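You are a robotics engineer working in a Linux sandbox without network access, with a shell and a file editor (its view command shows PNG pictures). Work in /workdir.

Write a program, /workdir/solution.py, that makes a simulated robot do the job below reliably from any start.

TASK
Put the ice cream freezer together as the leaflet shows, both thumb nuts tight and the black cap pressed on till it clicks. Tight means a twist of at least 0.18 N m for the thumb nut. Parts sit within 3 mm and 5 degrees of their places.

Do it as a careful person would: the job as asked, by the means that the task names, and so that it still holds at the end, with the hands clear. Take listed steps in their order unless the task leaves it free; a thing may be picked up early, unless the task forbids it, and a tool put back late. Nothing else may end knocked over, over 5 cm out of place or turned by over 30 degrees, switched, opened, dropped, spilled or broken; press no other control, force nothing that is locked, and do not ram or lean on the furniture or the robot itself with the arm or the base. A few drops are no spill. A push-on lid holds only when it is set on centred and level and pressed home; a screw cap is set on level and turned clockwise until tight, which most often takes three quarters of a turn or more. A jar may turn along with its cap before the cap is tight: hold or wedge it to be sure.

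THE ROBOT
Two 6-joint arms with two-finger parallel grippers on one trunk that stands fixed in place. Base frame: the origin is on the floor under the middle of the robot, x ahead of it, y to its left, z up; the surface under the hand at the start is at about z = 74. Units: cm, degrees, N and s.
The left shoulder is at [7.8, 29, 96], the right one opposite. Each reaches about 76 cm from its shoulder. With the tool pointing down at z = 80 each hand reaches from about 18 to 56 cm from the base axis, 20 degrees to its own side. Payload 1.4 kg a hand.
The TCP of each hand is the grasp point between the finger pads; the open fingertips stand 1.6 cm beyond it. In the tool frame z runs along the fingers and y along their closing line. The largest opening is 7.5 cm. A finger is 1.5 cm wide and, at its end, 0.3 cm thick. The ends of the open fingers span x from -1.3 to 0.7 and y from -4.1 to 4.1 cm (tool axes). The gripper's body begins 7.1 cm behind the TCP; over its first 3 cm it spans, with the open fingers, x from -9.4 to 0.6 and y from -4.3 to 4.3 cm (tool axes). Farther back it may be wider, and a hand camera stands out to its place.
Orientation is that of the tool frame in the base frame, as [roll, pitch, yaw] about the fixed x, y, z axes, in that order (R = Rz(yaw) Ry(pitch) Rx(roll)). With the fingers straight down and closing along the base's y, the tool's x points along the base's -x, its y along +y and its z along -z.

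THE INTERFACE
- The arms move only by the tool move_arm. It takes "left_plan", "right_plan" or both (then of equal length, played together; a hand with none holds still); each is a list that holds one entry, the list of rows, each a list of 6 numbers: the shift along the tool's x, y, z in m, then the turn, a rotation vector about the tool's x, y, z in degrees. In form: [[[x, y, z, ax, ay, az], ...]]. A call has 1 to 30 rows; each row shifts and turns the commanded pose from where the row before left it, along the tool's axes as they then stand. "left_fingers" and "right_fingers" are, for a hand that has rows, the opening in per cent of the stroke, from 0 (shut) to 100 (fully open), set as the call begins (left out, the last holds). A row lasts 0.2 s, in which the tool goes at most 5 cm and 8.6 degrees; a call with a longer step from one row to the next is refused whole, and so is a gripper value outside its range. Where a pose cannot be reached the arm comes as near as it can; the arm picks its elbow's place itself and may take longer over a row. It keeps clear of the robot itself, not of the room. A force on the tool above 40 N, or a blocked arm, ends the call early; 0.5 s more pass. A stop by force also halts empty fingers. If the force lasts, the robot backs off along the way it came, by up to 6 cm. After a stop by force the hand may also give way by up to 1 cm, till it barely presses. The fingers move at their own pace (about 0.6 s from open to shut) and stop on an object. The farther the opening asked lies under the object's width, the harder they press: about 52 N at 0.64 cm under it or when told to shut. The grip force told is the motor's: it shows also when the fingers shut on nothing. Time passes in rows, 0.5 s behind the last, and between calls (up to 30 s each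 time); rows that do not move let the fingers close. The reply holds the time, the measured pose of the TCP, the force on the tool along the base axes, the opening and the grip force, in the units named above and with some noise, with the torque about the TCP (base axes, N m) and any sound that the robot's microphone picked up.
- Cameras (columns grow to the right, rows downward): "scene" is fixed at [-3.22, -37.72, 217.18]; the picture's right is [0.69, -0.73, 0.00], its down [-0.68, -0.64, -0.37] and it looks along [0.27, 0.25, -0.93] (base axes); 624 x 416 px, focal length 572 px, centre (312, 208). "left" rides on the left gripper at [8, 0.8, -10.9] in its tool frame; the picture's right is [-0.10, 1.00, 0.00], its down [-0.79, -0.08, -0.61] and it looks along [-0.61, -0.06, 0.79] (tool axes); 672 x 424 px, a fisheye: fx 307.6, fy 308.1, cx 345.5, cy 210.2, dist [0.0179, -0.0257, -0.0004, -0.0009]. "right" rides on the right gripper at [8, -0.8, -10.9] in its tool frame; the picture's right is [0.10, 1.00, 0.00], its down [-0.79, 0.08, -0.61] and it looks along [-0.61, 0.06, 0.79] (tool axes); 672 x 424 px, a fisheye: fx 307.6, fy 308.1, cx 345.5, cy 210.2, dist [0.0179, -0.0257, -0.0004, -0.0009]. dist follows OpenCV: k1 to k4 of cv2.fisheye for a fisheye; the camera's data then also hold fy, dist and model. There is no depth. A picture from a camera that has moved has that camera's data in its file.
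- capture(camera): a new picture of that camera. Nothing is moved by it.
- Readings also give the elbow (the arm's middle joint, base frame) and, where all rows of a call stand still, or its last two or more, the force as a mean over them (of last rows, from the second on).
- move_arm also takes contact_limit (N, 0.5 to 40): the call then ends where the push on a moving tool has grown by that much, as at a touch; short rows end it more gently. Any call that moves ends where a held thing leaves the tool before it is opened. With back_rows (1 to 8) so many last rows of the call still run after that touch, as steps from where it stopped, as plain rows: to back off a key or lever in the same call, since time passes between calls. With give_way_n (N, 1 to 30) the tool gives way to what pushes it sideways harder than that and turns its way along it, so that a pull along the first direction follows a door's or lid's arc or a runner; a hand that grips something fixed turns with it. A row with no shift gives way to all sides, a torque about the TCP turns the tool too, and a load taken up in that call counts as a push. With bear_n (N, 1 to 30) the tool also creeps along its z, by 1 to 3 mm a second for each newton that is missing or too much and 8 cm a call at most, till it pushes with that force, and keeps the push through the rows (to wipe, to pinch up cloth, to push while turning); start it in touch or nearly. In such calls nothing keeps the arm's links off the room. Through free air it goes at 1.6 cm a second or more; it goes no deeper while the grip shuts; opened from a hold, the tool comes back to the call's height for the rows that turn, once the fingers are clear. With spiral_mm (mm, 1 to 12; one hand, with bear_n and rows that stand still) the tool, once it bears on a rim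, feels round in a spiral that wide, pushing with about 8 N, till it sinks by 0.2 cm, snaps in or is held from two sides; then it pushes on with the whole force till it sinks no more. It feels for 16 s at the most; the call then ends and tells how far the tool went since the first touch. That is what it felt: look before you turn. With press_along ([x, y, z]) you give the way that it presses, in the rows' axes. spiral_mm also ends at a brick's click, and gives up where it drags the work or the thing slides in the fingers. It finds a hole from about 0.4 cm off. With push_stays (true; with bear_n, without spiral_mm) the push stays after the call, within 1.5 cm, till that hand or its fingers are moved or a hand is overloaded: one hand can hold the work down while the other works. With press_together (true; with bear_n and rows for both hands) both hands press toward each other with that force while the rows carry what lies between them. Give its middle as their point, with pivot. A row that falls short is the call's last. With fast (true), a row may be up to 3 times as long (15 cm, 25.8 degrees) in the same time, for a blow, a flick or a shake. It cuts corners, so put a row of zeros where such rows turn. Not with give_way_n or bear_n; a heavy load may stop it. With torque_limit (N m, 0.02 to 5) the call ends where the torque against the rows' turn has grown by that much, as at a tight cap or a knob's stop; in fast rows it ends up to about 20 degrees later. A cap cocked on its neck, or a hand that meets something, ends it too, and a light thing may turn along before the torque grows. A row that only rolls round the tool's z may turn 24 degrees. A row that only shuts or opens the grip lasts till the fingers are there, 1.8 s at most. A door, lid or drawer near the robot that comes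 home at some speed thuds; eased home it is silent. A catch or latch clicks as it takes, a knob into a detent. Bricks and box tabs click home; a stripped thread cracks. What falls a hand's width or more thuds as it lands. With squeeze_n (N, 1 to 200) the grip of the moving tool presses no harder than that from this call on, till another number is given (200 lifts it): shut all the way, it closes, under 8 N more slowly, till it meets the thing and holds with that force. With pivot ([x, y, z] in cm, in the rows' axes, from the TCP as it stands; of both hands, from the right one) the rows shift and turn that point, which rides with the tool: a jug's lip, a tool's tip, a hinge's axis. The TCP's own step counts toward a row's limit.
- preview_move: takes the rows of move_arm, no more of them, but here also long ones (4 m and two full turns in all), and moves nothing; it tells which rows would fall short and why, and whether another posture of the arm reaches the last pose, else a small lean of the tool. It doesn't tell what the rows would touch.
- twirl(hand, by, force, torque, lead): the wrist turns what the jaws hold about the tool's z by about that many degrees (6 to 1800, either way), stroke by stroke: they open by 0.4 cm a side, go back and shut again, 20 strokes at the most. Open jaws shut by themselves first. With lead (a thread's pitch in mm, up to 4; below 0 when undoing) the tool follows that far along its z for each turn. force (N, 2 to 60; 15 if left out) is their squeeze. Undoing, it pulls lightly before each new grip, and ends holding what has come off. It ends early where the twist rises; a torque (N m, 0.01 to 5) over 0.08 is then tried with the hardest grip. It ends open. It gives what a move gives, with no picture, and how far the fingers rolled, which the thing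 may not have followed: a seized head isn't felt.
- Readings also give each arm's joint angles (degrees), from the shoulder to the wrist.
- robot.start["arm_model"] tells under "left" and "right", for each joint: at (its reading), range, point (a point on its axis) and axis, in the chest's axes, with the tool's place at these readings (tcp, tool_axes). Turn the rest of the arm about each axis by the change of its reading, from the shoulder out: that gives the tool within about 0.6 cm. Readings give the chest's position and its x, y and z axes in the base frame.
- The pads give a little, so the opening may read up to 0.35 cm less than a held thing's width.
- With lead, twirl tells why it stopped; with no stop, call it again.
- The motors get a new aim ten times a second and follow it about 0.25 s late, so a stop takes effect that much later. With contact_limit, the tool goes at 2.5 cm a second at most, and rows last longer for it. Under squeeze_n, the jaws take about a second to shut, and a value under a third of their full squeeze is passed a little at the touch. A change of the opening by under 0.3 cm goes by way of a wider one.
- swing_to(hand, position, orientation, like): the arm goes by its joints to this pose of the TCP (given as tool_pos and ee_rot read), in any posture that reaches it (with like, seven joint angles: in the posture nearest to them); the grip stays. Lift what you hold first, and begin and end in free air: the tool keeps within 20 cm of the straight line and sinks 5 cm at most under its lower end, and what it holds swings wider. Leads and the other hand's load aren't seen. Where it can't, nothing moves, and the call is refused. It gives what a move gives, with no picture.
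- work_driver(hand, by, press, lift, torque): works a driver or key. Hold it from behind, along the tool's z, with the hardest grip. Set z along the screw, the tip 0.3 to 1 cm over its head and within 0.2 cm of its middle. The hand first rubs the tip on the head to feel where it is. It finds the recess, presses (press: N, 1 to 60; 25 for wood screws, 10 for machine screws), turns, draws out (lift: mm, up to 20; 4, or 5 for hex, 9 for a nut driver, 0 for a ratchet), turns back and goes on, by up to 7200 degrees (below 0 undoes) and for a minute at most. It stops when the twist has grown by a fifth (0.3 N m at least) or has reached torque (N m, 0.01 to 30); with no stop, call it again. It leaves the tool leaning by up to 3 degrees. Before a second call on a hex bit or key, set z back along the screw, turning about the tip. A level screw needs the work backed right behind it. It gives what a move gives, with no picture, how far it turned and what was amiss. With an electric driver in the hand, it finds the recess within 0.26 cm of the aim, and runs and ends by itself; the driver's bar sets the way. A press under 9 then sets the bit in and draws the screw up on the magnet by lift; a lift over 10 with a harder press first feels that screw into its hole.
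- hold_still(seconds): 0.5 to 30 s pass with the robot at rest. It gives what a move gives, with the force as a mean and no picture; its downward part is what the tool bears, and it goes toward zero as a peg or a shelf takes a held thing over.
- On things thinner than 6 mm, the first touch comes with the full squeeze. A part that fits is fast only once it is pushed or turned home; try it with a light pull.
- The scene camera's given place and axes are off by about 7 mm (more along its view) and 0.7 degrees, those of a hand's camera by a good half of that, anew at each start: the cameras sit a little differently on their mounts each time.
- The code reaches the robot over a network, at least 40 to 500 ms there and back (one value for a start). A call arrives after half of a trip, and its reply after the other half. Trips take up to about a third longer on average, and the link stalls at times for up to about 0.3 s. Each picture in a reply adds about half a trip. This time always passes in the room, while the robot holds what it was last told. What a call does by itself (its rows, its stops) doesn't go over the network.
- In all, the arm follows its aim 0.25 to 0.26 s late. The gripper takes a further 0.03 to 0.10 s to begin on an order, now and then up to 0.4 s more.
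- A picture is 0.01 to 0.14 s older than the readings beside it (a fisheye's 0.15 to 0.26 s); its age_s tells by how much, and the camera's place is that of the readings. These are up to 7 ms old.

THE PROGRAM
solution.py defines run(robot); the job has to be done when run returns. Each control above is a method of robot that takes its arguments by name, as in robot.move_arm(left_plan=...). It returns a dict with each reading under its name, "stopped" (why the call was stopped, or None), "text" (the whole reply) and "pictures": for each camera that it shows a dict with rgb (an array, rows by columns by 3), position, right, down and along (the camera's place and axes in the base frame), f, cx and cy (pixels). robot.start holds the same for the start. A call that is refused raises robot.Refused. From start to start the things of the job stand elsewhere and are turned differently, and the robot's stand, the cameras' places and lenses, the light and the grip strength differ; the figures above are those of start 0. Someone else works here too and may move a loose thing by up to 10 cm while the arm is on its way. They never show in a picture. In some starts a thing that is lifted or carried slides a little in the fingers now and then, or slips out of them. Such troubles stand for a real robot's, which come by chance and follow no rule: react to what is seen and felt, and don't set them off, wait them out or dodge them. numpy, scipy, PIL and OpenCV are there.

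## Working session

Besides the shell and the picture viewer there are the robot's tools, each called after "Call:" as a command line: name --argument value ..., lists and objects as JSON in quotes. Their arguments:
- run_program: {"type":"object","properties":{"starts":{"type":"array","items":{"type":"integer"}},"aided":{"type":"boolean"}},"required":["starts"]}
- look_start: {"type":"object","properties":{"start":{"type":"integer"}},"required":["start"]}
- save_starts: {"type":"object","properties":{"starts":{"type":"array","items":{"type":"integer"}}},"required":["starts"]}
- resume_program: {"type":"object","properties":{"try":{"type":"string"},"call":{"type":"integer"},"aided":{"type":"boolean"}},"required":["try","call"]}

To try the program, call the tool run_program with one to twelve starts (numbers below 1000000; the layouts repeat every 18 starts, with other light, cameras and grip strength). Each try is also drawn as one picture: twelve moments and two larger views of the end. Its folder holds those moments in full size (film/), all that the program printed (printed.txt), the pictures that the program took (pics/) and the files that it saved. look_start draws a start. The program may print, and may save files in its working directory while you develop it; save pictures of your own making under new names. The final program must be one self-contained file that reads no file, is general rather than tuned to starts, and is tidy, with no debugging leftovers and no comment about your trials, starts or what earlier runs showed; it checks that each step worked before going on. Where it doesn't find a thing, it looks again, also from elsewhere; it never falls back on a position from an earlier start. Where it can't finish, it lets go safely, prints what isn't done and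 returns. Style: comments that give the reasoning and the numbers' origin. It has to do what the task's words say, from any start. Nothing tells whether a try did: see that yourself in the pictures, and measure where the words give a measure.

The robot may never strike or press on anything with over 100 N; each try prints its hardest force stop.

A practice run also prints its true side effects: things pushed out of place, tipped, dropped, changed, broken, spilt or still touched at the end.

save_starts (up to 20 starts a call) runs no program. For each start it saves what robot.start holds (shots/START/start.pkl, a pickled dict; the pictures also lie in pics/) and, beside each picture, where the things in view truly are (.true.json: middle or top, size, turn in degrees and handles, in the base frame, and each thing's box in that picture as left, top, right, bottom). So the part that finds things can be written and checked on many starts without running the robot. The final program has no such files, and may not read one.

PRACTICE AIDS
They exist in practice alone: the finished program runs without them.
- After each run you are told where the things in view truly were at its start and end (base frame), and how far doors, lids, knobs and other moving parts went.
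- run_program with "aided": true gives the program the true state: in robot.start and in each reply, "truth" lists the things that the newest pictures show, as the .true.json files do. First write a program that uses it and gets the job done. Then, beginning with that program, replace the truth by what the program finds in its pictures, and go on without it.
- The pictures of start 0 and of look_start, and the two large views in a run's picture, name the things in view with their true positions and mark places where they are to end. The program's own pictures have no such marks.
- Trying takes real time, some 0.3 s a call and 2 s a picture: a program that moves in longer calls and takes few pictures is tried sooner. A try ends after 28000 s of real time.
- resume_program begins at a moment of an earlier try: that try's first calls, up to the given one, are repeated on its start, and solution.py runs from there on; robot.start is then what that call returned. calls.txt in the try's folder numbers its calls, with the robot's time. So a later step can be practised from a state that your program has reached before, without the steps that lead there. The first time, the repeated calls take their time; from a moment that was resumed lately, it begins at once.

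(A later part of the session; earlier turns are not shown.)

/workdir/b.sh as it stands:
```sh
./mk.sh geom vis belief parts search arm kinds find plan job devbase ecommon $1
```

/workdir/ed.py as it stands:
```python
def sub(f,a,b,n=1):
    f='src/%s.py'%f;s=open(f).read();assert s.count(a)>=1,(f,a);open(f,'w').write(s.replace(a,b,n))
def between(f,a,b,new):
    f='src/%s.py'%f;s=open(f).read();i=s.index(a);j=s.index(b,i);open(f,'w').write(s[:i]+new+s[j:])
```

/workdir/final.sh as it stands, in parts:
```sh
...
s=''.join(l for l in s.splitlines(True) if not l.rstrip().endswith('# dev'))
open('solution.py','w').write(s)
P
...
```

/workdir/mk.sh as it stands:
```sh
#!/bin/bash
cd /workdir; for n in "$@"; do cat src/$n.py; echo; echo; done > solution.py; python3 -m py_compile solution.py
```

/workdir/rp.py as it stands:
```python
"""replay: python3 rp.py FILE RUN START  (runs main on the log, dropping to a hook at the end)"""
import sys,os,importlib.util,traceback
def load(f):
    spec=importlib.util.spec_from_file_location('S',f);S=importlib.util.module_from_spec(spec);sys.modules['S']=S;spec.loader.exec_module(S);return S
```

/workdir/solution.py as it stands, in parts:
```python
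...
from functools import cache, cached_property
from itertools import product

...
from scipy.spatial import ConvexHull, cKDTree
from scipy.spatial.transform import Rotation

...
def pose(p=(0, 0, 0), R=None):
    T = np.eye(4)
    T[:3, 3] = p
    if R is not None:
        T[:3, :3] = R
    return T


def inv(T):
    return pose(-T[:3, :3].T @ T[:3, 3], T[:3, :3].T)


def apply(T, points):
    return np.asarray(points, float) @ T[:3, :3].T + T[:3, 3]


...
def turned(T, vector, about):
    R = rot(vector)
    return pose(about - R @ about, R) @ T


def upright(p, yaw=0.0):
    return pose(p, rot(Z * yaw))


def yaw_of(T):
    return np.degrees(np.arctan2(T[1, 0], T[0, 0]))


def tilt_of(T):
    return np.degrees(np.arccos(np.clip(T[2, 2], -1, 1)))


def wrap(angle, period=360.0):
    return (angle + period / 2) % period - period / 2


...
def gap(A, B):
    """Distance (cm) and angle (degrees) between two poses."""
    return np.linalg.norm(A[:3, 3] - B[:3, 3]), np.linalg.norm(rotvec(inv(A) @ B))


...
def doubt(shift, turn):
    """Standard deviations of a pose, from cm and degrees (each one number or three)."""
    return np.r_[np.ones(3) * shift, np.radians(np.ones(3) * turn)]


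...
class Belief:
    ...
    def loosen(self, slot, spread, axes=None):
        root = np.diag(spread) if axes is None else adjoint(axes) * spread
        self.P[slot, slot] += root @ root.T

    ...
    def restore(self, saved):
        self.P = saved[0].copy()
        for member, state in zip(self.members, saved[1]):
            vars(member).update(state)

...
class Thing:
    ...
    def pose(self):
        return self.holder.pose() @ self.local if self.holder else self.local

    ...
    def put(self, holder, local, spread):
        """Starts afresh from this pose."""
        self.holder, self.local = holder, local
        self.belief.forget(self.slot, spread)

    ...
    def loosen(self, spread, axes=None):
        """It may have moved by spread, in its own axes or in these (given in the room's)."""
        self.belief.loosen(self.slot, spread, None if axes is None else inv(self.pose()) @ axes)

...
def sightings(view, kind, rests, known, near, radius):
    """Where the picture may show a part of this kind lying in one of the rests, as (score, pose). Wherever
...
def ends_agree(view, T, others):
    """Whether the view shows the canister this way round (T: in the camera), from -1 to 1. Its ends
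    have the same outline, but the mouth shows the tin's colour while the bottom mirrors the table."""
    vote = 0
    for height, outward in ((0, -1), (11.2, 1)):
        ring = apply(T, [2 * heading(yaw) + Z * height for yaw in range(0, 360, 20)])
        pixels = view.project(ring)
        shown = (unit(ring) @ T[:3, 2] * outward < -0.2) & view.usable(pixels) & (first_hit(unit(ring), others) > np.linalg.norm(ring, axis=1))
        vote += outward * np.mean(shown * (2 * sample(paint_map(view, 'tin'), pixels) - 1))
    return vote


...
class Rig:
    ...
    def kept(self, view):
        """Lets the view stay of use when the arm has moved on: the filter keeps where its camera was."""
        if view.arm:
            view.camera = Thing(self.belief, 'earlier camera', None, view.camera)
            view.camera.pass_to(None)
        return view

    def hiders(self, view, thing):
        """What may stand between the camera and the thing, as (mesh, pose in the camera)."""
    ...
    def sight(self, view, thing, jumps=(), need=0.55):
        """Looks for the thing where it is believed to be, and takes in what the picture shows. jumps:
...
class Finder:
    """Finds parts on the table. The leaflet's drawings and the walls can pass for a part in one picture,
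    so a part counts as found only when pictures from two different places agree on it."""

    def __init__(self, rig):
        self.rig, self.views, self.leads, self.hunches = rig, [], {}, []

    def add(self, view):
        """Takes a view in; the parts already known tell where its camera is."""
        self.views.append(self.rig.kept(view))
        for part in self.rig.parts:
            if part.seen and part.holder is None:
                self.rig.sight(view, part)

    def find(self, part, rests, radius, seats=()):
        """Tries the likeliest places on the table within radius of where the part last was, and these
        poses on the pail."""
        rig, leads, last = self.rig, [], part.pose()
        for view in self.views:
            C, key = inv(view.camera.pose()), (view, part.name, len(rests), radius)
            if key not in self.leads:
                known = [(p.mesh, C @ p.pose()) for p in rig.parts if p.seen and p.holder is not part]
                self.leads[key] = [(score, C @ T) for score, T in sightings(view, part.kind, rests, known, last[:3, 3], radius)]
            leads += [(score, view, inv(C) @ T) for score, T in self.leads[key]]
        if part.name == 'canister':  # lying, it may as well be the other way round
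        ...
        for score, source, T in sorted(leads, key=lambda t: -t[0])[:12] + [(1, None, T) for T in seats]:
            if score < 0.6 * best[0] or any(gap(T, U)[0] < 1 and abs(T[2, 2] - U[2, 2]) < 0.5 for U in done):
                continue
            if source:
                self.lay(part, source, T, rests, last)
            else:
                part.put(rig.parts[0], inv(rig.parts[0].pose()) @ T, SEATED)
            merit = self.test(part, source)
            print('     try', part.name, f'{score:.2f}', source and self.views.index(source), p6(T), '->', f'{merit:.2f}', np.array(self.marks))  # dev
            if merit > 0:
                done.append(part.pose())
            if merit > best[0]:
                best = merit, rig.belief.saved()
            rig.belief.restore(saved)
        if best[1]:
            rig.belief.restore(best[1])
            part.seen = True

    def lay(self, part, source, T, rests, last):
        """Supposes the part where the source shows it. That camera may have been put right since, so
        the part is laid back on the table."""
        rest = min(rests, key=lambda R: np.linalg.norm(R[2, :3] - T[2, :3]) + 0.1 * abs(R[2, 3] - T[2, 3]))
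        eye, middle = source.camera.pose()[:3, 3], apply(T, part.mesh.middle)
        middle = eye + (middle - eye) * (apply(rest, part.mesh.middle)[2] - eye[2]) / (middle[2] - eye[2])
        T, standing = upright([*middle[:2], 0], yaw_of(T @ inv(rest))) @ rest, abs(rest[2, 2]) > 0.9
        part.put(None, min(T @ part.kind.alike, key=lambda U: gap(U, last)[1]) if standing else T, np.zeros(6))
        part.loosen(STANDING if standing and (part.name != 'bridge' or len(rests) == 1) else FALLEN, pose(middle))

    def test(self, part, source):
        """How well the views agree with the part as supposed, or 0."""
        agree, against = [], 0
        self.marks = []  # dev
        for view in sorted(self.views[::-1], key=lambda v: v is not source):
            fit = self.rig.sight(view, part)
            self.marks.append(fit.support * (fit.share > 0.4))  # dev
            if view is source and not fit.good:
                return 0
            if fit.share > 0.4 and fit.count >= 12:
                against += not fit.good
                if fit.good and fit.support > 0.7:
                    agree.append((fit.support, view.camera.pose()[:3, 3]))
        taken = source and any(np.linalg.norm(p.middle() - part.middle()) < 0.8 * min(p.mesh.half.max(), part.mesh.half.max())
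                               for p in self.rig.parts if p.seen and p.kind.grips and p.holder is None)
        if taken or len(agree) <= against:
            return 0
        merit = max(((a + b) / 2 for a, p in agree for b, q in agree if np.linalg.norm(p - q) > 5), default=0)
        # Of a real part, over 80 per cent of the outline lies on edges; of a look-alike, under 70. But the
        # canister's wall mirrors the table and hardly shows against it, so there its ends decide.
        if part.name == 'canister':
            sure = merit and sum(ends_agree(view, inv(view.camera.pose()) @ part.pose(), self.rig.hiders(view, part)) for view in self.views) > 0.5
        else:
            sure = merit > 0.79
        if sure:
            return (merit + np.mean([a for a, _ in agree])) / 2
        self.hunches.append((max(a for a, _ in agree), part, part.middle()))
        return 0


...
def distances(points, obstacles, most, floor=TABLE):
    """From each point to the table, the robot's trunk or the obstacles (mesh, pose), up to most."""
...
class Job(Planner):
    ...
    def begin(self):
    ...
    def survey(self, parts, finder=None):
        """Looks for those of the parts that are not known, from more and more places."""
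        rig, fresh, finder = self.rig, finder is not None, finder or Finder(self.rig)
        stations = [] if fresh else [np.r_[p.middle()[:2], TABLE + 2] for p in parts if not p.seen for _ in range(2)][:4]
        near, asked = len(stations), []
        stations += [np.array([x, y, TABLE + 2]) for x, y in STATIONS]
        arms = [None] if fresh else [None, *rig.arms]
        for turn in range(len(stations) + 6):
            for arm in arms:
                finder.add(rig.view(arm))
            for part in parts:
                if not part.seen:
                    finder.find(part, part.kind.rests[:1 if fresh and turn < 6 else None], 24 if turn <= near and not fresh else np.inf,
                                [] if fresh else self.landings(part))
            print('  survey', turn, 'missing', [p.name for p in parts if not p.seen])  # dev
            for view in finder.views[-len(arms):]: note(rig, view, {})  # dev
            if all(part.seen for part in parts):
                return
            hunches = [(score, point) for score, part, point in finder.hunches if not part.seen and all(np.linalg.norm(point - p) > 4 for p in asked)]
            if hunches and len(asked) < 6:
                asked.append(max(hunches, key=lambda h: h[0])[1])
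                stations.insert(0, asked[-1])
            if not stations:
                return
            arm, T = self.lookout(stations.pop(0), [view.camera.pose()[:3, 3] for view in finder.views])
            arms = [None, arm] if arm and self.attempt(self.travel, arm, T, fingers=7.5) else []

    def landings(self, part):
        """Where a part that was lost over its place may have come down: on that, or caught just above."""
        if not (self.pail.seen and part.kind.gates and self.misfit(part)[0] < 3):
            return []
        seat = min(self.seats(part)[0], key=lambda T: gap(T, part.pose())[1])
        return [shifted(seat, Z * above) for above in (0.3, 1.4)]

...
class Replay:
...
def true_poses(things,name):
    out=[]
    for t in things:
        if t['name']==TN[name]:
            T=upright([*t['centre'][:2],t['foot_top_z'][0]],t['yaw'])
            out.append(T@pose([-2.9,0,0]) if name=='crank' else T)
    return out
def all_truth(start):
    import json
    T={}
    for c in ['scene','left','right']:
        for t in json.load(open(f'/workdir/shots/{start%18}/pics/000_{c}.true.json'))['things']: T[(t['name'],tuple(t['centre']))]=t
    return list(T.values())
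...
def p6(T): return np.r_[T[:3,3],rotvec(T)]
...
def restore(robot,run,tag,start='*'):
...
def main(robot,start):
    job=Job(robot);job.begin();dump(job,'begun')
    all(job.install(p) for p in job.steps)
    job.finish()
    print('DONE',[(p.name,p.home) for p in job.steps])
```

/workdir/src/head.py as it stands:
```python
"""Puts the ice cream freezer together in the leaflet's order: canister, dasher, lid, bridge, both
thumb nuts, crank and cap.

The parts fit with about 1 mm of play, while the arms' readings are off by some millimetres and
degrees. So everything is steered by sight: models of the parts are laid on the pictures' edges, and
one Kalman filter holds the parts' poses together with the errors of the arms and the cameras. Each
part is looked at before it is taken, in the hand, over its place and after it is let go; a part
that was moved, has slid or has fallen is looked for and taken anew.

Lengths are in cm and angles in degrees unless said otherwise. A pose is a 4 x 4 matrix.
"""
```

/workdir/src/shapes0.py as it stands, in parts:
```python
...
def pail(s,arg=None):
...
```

```bash
cd /workdir && cat > src/find.py <<'E'
STANDING = doubt((2, 2, 0.02), (0.15, 0.15, 10))
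FALLEN = doubt((2, 2, 0.1), (4, 4, 10))
LEANING = doubt((2, 2, 0.6), (8, 8, 10))
SEATED = doubt((0.2, 0.2, 0.6), (4, 4, 10))


class Finder:
    """Finds parts on the table. The leaflet's drawings and the walls can pass for a part in one picture,
    so a part counts as found only when pictures from two different places agree on it; from three,
    if it lies beyond this x, toward the leaflet."""

    def __init__(self, rig, beyond=np.inf):
        self.rig, self.beyond, self.views, self.leads, self.hunches = rig, beyond, [], {}, []

    def add(self, view):
        """Takes a view in; the parts already known tell where its camera is."""
        self.views.append(self.rig.kept(view))
        for part in self.rig.parts:
            if part.seen and part.holder is None:
                self.rig.sight(view, part)

    def find(self, part, fallen, radius, seats=()):
        """Tries the likeliest places on the table within radius of where the part last was, and these
        poses on the pail. fallen: whether it may lie otherwise than it was laid out."""
        rig, leads, last, rests = self.rig, [], part.pose(), part.kind.rests[:None if fallen else 1]
        for view in self.views:
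            C, key = inv(view.camera.pose()), (view, part.name, fallen, radius)
            if key not in self.leads:
                known = [(p.mesh, C @ p.pose()) for p in rig.parts if p.seen and p.holder is not part]
                self.leads[key] = [(score, C @ T) for score, T in sightings(view, part.kind, rests, known, last[:3, 3], radius)]
            leads += [(score, view, U) for score, T in self.leads[key] for U in twins(part, inv(C) @ T)]
        saved, best, done = rig.belief.saved(), (0, None), []
        for score, source, T in sorted(leads, key=lambda t: -t[0])[:16] + [(1, None, T) for T in seats]:
            if score < 0.6 * best[0] or any(gap(T, U)[0] < 1 and abs(T[2, 2] - U[2, 2]) < 0.5 for U in done):
                continue
            if source:
                self.lay(part, source, T, rests, last, fallen)
            else:
                part.put(rig.parts[0], inv(rig.parts[0].pose()) @ T, SEATED)
            merit = self.test(part, source)
            print('     try', part.name, f'{score:.2f}', source and self.views.index(source), p6(T), '->', f'{merit:.2f}', np.array(self.marks), self.extra)  # dev
            if merit > 0 and part.name != 'pail':
                done.append(part.pose())
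            if merit > best[0]:
                best = merit, rig.belief.saved()
            rig.belief.restore(saved)
        if best[1]:
            rig.belief.restore(best[1])
            part.seen = True

    def lay(self, part, source, T, rests, last, fallen):
        """Supposes the part where the source shows it. That camera may have been put right since, so
        the part is laid back on the table. If it fell, it may lean on a neighbour."""
        rest = min(rests, key=lambda R: np.linalg.norm(R[2, :3] - T[2, :3]) + 0.1 * abs(R[2, 3] - T[2, 3]))
        eye, middle = source.camera.pose()[:3, 3], apply(T, part.mesh.middle)
        middle = eye + (middle - eye) * (apply(rest, part.mesh.middle)[2] - eye[2]) / (middle[2] - eye[2])
        T, standing = upright([*middle[:2], 0], yaw_of(T @ inv(rest))) @ rest, abs(rest[2, 2]) > 0.9
        part.put(None, min(T @ part.kind.alike, key=lambda U: gap(U, last)[1]) if standing else T, np.zeros(6))
        others = [(p.mesh, p.pose()) for p in self.rig.parts if p.seen and p.holder is None]
        leaning = fallen and part.kind.gates and distances(apply(T, part.mesh.cloud), others, 1, floor=0).min() < 0.8
        part.loosen(LEANING if leaning else STANDING if standing and not (fallen and part.name == 'bridge') else FALLEN, pose(middle))

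    def test(self, part, source):
        """How well the views agree with the part as supposed, or 0."""
        supports, fits = {}, []
        self.marks, self.extra = [], ''  # dev
        for view in sorted(self.views[::-1], key=lambda v: v is not source):
            fit = self.rig.sight(view, part)
            self.marks.append(fit.support * (fit.share > 0.4))  # dev
            if view is source and not fit.good:
                return 0
            if fit.share > 0.4 and fit.count >= 12:
                supports[view.camera] = max(supports.get(view.camera, 0), fit.good * fit.support)
                fits += [fit] * bool(fit.good)
        agree = [(support, camera.pose()[:3, 3]) for camera, support in supports.items() if support > 0.7]
        taken = source and any(np.linalg.norm(p.middle() - part.middle()) < 0.8 * min(p.mesh.half.max(), part.mesh.half.max())
                               for p in self.rig.parts if p.seen and p.kind.grips and p.holder is None)
        if taken or len(agree) <= sum(support == 0 for support in supports.values()):
            return 0
        groups = combinations(agree, 2 + (part.middle()[0] > self.beyond))
        merit = max((np.mean([support for support, _ in group]) for group in groups if pdist([eye for _, eye in group]).min() > 5), default=0)
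        # Of a real part, over 80 per cent of the outline lies on edges; of a look-alike, under 70. But the
        # standing canister's wall mirrors the table and hardly shows against it.
        sure = merit > (0.7 if part.name == 'canister' and tilt_of(part.pose()) < 45 else 0.79)
        if sure and part.name == 'canister':
            sure = sum(ends_agree(view, inv(view.camera.pose()) @ part.pose(), self.rig.hiders(view, part)) for view in self.views) > 0.5
        if sure and part.name == 'pail':
            ears = np.hstack([fit.agrees[np.hypot(*fit.outline.points[:, :2].T) > 8.8] for fit in fits])
            self.extra = f'ears {len(ears)} {ears.mean():.2f}'  # dev
            merit, sure = merit * ears.mean(), ears.mean() > EARS
        if sure:
            return (merit + np.mean([support for support, _ in agree])) / 2
        self.hunches.append((max(support for support, _ in agree), part, part.middle()))
        return 0


EARS = 0.0


def twins(part, T):
    """T and the poses in which the part has much the same outline: the pail turned by any number of
    its 16 staves, and the lying canister end for end."""
    if part.name == 'pail':
        return [T @ upright((0, 0, 0), yaw) for yaw in np.arange(0, 180, 22.5)]
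    return [T] + [turned(T, T[:3, 0] * 180, apply(T, part.mesh.middle))] * (part.name == 'canister' and bool(tilt_of(T) > 45))
E
cat > /tmp/p.py <<'E'
from ed import *
sub('geom',"from itertools import product","from itertools import combinations, product")
sub('geom',"from scipy.spatial.transform","from scipy.spatial.distance import pdist\nfrom scipy.spatial.transform")
sub('job',"finder or Finder(self.rig)","finder or Finder(self.rig, self.table[1, 0] + 2)")
sub('job',"""finder.find(part, part.kind.rests[:1 if fresh and turn < 6 else None], 24 if turn <= near and not fresh else np.inf,
                                [] if fresh else self.landings(part))""","""finder.find(part, not fresh or turn > 5, np.inf if fresh or turn > near else 24, [] if fresh else self.landings(part))""")
E
PYTHONPATH=. python3 /tmp/p.py; ./b.sh m1; cat > t52.py <<'E'
from rp import load
S=load('solution.py');import numpy as np,pickle,glob,sys,io,contextlib,os
os.chdir('/tmp')
for a in sys.argv[1:]:
    run,st=map(int,a.split('_'));R=S.Replay(run,st);job=S.Job(R);job.steps=[];out=io.StringIO()
    with contextlib.redirect_stdout(out):
        try: job.begin()
        except BaseException as e: print('EXC',repr(e))
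    T=S.true_poses(S.all_truth(st),'pail')[0]
    print(a,'seen',job.pail.seen,'yaw err %.1f'%S.wrap(S.yaw_of(job.pail.pose())-S.yaw_of(T),180),' '.join(sorted([l.split()[-1]+'/'+l.split()[-2] for l in out.getvalue().splitlines() if 'ears' in l],reverse=True)),[l for l in out.getvalue().splitlines() if 'EXC' in l or 'survey' in l],flush=True)
E
ls -d runs/0{23,24,26,29,35}_* | sed 's/runs\/0//;s/start//' | tr '\n' ' ' > /tmp/all.txt; A=($(cat /tmp/all.txt)); (python3 t52.py ${A[@]:0:13} > /tmp/a.txt 2>&1 & python3 t52.py ${A[@]:13} > /tmp/b.txt 2>&1; wait); cat /tmp/a.txt /tmp/b.txt
```

```text
23_0 seen True yaw err -0.0 0.90/188 0.90/186 0.40/122 0.40/121 0.31/123 0.30/216 0.30/212 0.29/182 0.29/155 0.29/153 0.27/117 0.25/123 0.25/114 0.24/211 0.22/210 0.22/179 ['  survey 0 missing []']
23_2 seen True yaw err -0.4 0.84/208 0.84/207 0.22/193 0.16/193 0.16/177 0.16/177 0.15/160 0.15/159 0.15/120 0.15/108 0.12/195 0.12/125 0.12/125 0.11/87 0.11/86 ['  survey 0 missing []']
24_1 seen True yaw err -0.1 0.86/159 0.85/159 0.17/185 0.16/184 0.15/173 0.12/177 0.11/114 0.10/115 0.09/188 0.08/189 0.08/133 0.07/191 0.07/182 0.07/132 0.06/133 0.05/151 ['  survey 0 missing []']
24_13 seen True yaw err 0.9 0.81/139 0.81/138 0.34/173 0.33/172 0.33/152 0.31/137 0.28/158 0.27/174 0.27/165 0.27/138 0.22/170 0.19/170 0.19/170 0.18/173 0.18/169 0.16/154 ['  survey 0 missing []']
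24_14 seen True yaw err -0.7 0.87/199 0.84/199 0.37/199 0.32/186 0.31/199 0.31/198 0.31/188 0.31/188 0.28/200 0.28/200 0.28/162 0.27/163 0.26/189 0.26/188 0.25/210 0.25/206 ['  survey 0 missing []']
24_4 seen True yaw err 0.2 0.83/237 0.82/239 0.22/232 0.20/235 0.19/254 0.19/221 0.17/228 0.15/255 0.15/194 0.13/216 0.13/190 0.12/227 0.11/211 0.10/168 ['  survey 0 missing []']
24_5 seen True yaw err -0.1 0.86/228 0.86/228 0.26/205 0.25/200 0.22/238 0.20/230 0.15/200 0.15/199 0.14/150 0.11/169 0.10/148 0.08/168 ['  survey 0 missing []']
24_7 seen True yaw err -0.0 0.85/174 0.81/177 0.28/171 0.28/170 0.26/240 0.25/224 0.24/253 0.23/249 0.21/285 0.21/230 0.19/178 0.16/232 0.16/178 ['  survey 0 missing []']
26_1 seen True yaw err -0.0 0.88/159 0.86/159 0.17/186 0.17/182 0.13/173 0.11/176 0.09/189 0.09/189 0.09/157 0.09/115 0.08/175 0.07/191 0.07/118 0.06/186 0.04/150 0.03/133 ['  survey 0 missing []']
26_11 seen True yaw err 0.1 0.88/144 0.86/147 0.24/191 0.21/144 0.21/123 0.18/119 0.16/193 0.14/194 0.14/145 0.12/197 0.10/168 0.09/186 0.09/170 0.08/188 0.06/178 0.06/175 ['  survey 0 missing []']
26_3 seen True yaw err 0.5 0.83/217 0.80/214 0.31/223 0.31/221 0.28/227 0.25/230 0.24/237 0.24/234 0.19/223 0.16/251 0.16/222 0.15/254 0.14/263 0.07/218 0.07/217 ['  survey 0 missing []']
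26_6 seen True yaw err -0.2 0.83/199 0.82/200 0.27/206 0.22/207 0.15/206 0.15/168 0.15/166 0.13/208 0.13/200 0.12/214 0.11/219 0.11/184 0.11/182 0.10/237 0.09/215 ['  survey 0 missing []']
26_8 seen True yaw err 0.1 0.87/191 0.73/138 0.31/194 0.31/151 0.27/165 0.26/182 0.24/199 0.22/142 0.18/199 ['  survey 0 missing []']
26_9 seen True yaw err -0.5 0.90/197 0.88/195 0.21/203 0.15/200 0.13/171 0.13/142 0.13/138 0.12/173 0.09/177 0.08/176 0.08/129 0.07/159 0.06/160 0.05/177 0.05/132 ['  survey 0 missing []']
29_10 seen True yaw err 0.2 0.81/189 0.81/187 0.40/195 0.38/186 0.29/188 0.19/179 0.19/177 0.17/196 0.16/193 0.15/165 0.09/160 ['  survey 0 missing []']
29_12 seen True yaw err 0.5 0.85/164 0.84/162 0.28/180 0.25/202 0.25/199 0.25/180 0.25/179 0.22/194 0.21/196 0.21/190 0.20/177 0.19/191 0.14/198 0.14/145 0.11/196 0.06/158 ['  survey 0 missing []']
29_16 seen True yaw err -0.4 0.77/157 0.77/153 0.33/166 0.28/167 0.25/163 0.25/163 0.23/233 0.22/234 0.19/212 0.19/142 0.16/211 0.16/141 0.13/216 0.06/216 ['  survey 0 missing []']
29_17 seen True yaw err 0.3 0.81/204 0.79/205 0.33/193 0.32/193 0.28/189 0.28/135 0.26/129 0.21/187 0.20/173 0.20/170 0.18/206 0.18/183 0.17/180 0.13/206 0.07/138 0.04/144 ['  survey 0 missing []']
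29_26 seen True yaw err -0.1 0.87/177 0.68/170 0.36/179 0.34/192 0.29/167 0.18/183 0.18/167 0.17/84 0.17/166 0.14/165 ['  survey 0 missing []']
29_29 seen True yaw err -0.2 0.90/108 0.87/108 0.25/168 0.20/173 0.19/98 0.19/98 0.19/171 0.18/186 0.18/173 0.18/134 0.16/186 0.16/184 0.15/136 0.14/186 0.10/188 0.09/192 ['  survey 0 missing []']
35_12 seen True yaw err 0.4 0.85/162 0.85/159 0.26/200 0.26/180 0.26/179 0.26/178 0.24/199 0.24/194 0.22/195 0.21/179 0.19/192 0.18/190 0.14/149 0.13/196 0.11/200 0.07/158 ['  survey 0 missing []']
35_14 seen True yaw err -0.6 0.88/194 0.84/196 0.37/196 0.32/199 0.31/200 0.31/190 0.31/189 0.30/190 0.29/200 0.28/190 0.26/207 0.26/201 0.26/163 0.26/163 0.25/190 0.23/209 ['  survey 0 missing []']
35_19 seen True yaw err -0.3 0.79/142 0.79/140 0.20/176 0.18/121 0.16/178 0.16/164 0.15/164 0.15/128 0.14/125 0.12/169 0.12/148 0.11/135 0.10/170 0.10/135 0.08/99 0.07/98 ['  survey 0 missing []']
35_22 seen True yaw err 0.2 0.82/214 0.81/213 0.25/182 0.24/174 0.23/174 0.22/233 0.21/238 0.21/218 0.20/223 0.18/161 0.17/200 0.15/197 0.14/192 0.13/195 0.05/197 ['  survey 0 missing []']
35_28 seen True yaw err 0.5 0.89/178 0.89/176 0.32/191 0.31/192 0.24/181 0.23/185 0.23/182 0.23/180 0.18/169 0.17/201 0.17/199 0.15/165 0.13/177 0.12/178 0.11/191 0.11/189 ['  survey 0 missing []']
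35_31 seen True yaw err 0.3 0.90/164 0.90/164 0.32/153 0.31/148 0.31/146 0.30/151 0.28/153 0.27/153 0.22/200 0.22/198 0.18/183 0.18/180 0.17/164 0.14/171 0.14/170 0.14/165 ['  survey 0 missing []']
```

```bash
cd /workdir && cat > /tmp/p.py <<'E'
from ed import *
sub('find','''EARS = 0.0


''','')
sub('find',"""        if sure and part.name == 'pail':
""","""        if sure and part.name == 'pail':  # only its ears tell its yaw: they score 0.8 where they are, 0.4 at most elsewhere
""")
sub('find',"            merit, sure = merit * ears.mean(), ears.mean() > EARS\n","            sure = ears.mean() > 0.6\n")
sub('find',"if merit > 0 and part.name != 'pail':","if merit > 0:")
E
PYTHONPATH=. python3 /tmp/p.py; ./b.sh m1; cat > t53.py <<'E'
from rp import load
S=load('solution.py');import sys,os,time
os.chdir('/tmp');R=S.Replay(int(sys.argv[1]),int(sys.argv[2]));t=time.time()
try: S.main(R,int(sys.argv[2]))
except SystemExit as e: print(e,time.time()-t)
E
timeout 500 python3 t53.py 35 12 2>&1 | sed -n '/left the fingers/,$p' | cut -c1-160 | head -70
```

```text
the canister left the fingers
     try canister 0.65 1 [39.62 35.77 74.    0.    0.    0.  ] -> 0.00 [0.94 0.   0.  ] 
     try canister 0.53 1 [ 34.87  32.8   78.   -25.07  87.44  25.07] -> 0.00 [0.47] 
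     try canister 0.53 1 [  44.36   38.73   78.    109.16   31.3  -109.16] -> 0.00 [0.] 
     try canister 0.23 1 [  45.79   31.34   78.   -101.5    41.01  101.5 ] -> 0.00 [0.33] 
     try canister 0.23 1 [ 37.74  39.12  78.    34.4   85.15 -34.4 ] -> 0.00 [0.41] 
  survey 0 missing ['canister']
     try canister 0.65 1 [39.62 35.77 74.    0.   -0.01  0.03] -> 0.90 [0.94 0.86 0.   0.   0.  ] 
  survey 1 missing []
PICK canister left cost 0.5 lean 19 [37.59 32.27 84.84]
replay differs at 27: capture scene vs capture left 52.632229804992676
```

```bash
cd /workdir && sed -n '/=== state lid2/,/=== state bridge3/p' runs/035_start14/dbg.txt | grep -v "  try" | cut -c1-170 | head -120
```

```text
=== state lid2 at call 134
PICK bridge right cost 22.5 lean 8 [ 53.64 -16.64  77.12]
  see 137 right pail 93:0.93/1.3, bridge 377:1.00/2.6, nut 42:0.94/2.6, crank!! 116:0.37/1.9J, cap 32:0.94/1.4
the crank is not where it was
  survey 0 missing []
PICK bridge right cost 24.2 lean 0 [ 52.29 -20.92  77.03]
  see 142 right pail 53:0.94/0.6, bridge 460:0.99/1.0, nut 42:0.91/1.6, crank 109:0.98/0.8, cap 32:0.95/0.8
  see 144 right bridge 531:0.96/3.6
  see 146 right bridge 510:0.90/1.2
at grip right # 149 true [ 52.15 -20.94  77.03] err [-0.07  0.02 -0.  ] [-0.07  0.34  0.  ] F [-0.1  0.5 -2.7] [-0.05 -0.05 -0.07] w 5.0 0.2
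  see 152 right bridge 354:0.84/0.7
lifted right # 152 true [ 52.04 -21.04  78.98]  F [-0.1  1.5 -5. ] [-0.07 -0.06 -0.07] w 2.94 54.0
   in hand moved [ 0.06  0.01  0.04  0.36 -0.68 -0.02]
      truth bridge [53.7, -17.3, 77.6] -108.0 0 [77.0, 78.1]
SET DOWN bridge [47.  0. 74.  0.  0.  0.] cost 10.0 lean 1
  see 154 right pail 406:0.87/3.2, nut 53:0.99/1.9, nut 66:0.92/0.6, cap 38:0.97/0.9, bridge 354:0.85/1.0
  see 159 right pail 489:0.87/0.6, bridge 532:0.99/0.7
PICK bridge left cost 9.8 lean 40 [50.78 -0.13 75.88]
  see 162 left pail 605:0.87/1.0, bridge 192:0.99/1.0, crank 67:0.88/0.8, cap 27:0.99/2.5
  see 164 left pail 366:0.86/0.6, bridge 446:0.76/1.7
  see 166 left pail 352:0.91/0.7, bridge 507:0.70/1.5
at grip left # 168 true [50.77 -0.2  75.95] err [ 0.03 -0.04  0.05] [ 0.   -0.06  0.06] F [-5.4  2.1  1.6] [-0.02 -0.04  0.07] w 5.08 0.1
  see 171 left pail 370:0.86/1.0, bridge!! 403:0.53/2.1
lifted left # 171 true [50.31  0.26 77.24]  F [-1.4 -0.1 -5.3] [-0.05 -0.11  0.02] w 2.94 53.1
   in hand moved [ 0.    0.    0.01 -0.03 -0.01  0.05]
      truth bridge [46.8, -0.1, 75.9] -180.0 2 [75.1, 76.6]
FIT bridge cost 8.1 lean 40
=== state bridge_over at call 172
  see 173 left pail 245:1.00/1.0, bridge 403:0.63/0.6J
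   gate dasher 15.8 off [-0.22  0.58  0.13] [0.45 0.47 0.48] F [-4.4  0.3 -2. ]
  see 175 left pail 248:0.99/2.8, bridge 405:0.64/0.3
   gate dasher 15.8 off [-0.01  0.05 -0.14] [0.26 0.08 0.14] F [-8.4  0.1 -3.4]
  see 179 left pail 257:1.00/2.2, bridge 399:0.62/0.9J
   sunk [0.35 3.32 1.71] F [7.6 0.3 3.2]
      truth bridge [53.7, 19.9, 91.9] 89.0 1 [91.2, 92.5]
  see 183 left pail 254:1.00/1.0, bridge 388:0.62/1.2J
   sunk [0.26 3.31 1.38] F [-2.5  0.3  0. ]
      truth bridge [53.6, 19.7, 91.9] 89.0 1 [91.2, 92.5]
     wiggled from 3.3236488036332013 to 3.3118070425512762
  see 184 left pail 249:1.00/0.5, bridge 393:0.62/0.2
   gate dasher 15.8 off [ 0.04 -0.2  -0.3 ] [ 1.29 -0.54 -0.2 ] F [-2.5  0.3  0. ]
  see 186 left pail 240:1.00/2.5, bridge 394:0.63/0.2
   gate dasher 15.8 off [-0.14 -0.27 -0.18] [ 0.02  0.24 -0.28] F [-8.1 -0.8 -3.5]
  see 188 left pail 234:1.00/1.0, bridge 390:0.62/0.2
   gate dasher 15.8 off [0.05 0.14 0.06] [ 0.02  0.1  -0.05] F [-8.8 -0.8 -3.8]
  see 192 left pail 274:0.82/1.9, bridge!! 348:0.41/2.1J
   sunk [0.43 2.59 0.97] F [4.  0.6 3. ]
      truth bridge [53.9, 19.9, 91.8] 89.0 8 [89.7, 93.9]
  see 193 left pail 274:0.82/0.8, bridge 337:0.58/1.8J
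   gate pail 15.9 off [0.56 0.22 1.06] [ 7.84 -3.17 -0.54] F [4.  0.6 3. ]
  see 195 left pail 207:0.85/1.5, bridge 292:0.64/1.0J
   gate pail 15.9 off [ 0.22 -0.69  1.1 ] [-0.21 -0.06  0.41] F [-6.4 -2.1  1.2]
  see 197 left pail!! 195:0.45/2.7, bridge 249:0.70/2.6J
   gate pail 15.9 off [ 0.27 -0.65  0.93] [ 2.16 -2.36 -0.32] F [ 8.3 -0.3  3.1]
  see 199 left pail 92:1.00/2.9, bridge 248:0.69/0.7
   gate pail 15.9 off [ 0.14 -0.58  1.07] [-1.57 -1.07 -0.34] F [-6.5 -2.3  2. ]
  see 201 left pail 91:0.98/3.3, bridge 247:0.70/0.4
   gate pail 15.9 off [ 0.15 -0.58  1.06] [-1.72 -1.06 -0.24] F [-7.1 -2.2  4.6]
  see 204 left pail 94:0.93/3.4, bridge 247:0.69/0.4
   sunk [0.56 3.14 1.94] F [ 6.2 -1.  10.5]
      truth bridge [53.5, 19.8, 91.9] 88.0 2 [91.1, 92.6]
  see 208 left pail 141:0.99/1.0, bridge 252:0.73/1.8J
   sunk [0.64 1.64 1.68] F [-6.7 -1.3  0.8]
      truth bridge [53.2, 20.8, 90.4] 89.0 2 [89.9, 90.9]
     wiggled from 3.1407898185116885 to 1.6429553517709898
  see 212 left pail 268:0.84/2.8, bridge 228:0.75/1.7J
   sunk [0.18 0.98 0.34] F [-1.5  0.6  7.9]
      truth bridge [53.4, 20.4, 89.7] 89.0 1 [89.1, 90.3]
  see 216 left pail 484:0.58/1.8, bridge 202:0.73/0.8
   sunk [0.19 0.03 0.29] F [-6.   0.1  3.2]
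      truth bridge [53.4, 20.4, 88.8] 89.0 0 [88.3, 89.2]
     wiggled from 0.9783079648912114 to 0.027508017929815054
  see 218 left pail 452:0.56/1.2J, bridge 199:0.70/0.6
   sunk [0.25 0.03 1.04] F [6.2 1.9 7.2]
      truth bridge [53.4, 20.4, 88.8] 89.0 1 [88.3, 89.3]
  see 222 left pail 501:0.78/4.0, bridge 282:0.61/1.4
   released bridge [0.3  0.03 1.45] True False
      truth bridge [53.4, 20.4, 88.8] 89.0 0 [88.3, 89.2]
=== state bridge3 at call 222
```

```bash
cd /workdir && ls && wc -l src/*.py && cat b.sh final.sh
```

```text
__pycache__
b.sh
brief.sh
crop.py
dbg.sh
dev.py
ed.py
final.sh
kin0.py
last.sh
mk.sh
mont.py
o000_left.jpg
o000_right.jpg
off.py
old
pics
reach.py
rp.py
runs
sheet.py
shots
solution.py
src
stack.py
start0
t1.py
t10.py
t11.py
t12.py
t13.py
t14.py
t15.py
t16.py
t17.py
t18.py
t19.py
t2.py
t20.py
t21.py
t22.py
t23.py
t24.py
t25.py
t26.py
t27.py
t28.py
t29.py
t3.py
t30.py
t31.py
t32.py
t33.py
t34.py
t35.py
t36.py
t37.py
t4.py
t40.py
t41.py
t42.py
t43.py
t44.py
t45.py
t46.py
t47.py
t48.py
t49.py
t5.py
t50.py
t52.py
t53.py
t6.py
t7.py
t8.py
t9.py
v
v.png
z.py
   246 src/arm.py
    40 src/ba.py
    90 src/belief.py
    67 src/devbase.py
    52 src/e1.py
    47 src/e10.py
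    33 src/e11.py
    21 src/e12.py
    29 src/e13.py
    34 src/e14.py
    29 src/e15.py
    54 src/e2.py
    30 src/e3.py
     9 src/e4.py
    17 src/e5.py
    15 src/e6.py
    12 src/e7.py
    16 src/e8.py
    16 src/e9.py
    37 src/ecommon.py
    22 src/errfit.py
    42 src/exp_base.py
   102 src/find.py
   158 src/geom.py
    11 src/head.py
   572 src/job.py
   107 src/kinds.py
     5 src/m1.py
     9 src/main.py
    50 src/parts.py
   296 src/plan.py
    94 src/search.py
    54 src/shapes0.py
    29 src/shapes1.py
    28 src/shapes2.py
   313 src/vis.py
   191 src/vis0.py
  2977 total
./mk.sh geom vis belief parts search arm kinds find plan job devbase ecommon $1
#!/bin/bash
cd /workdir; python3 - <<'P'
import re
s=open('src/head.py').read()+'\n\n'.join(open(f'src/{n}.py').read().rstrip('\n')+'\n' for n in 'geom vis belief parts search arm kinds find plan job main'.split())
s=''.join(l for l in s.splitlines(True) if not l.rstrip().endswith('# dev'))
open('solution.py','w').write(s)
P
python3 -m py_compile solution.py && wc solution.py
```

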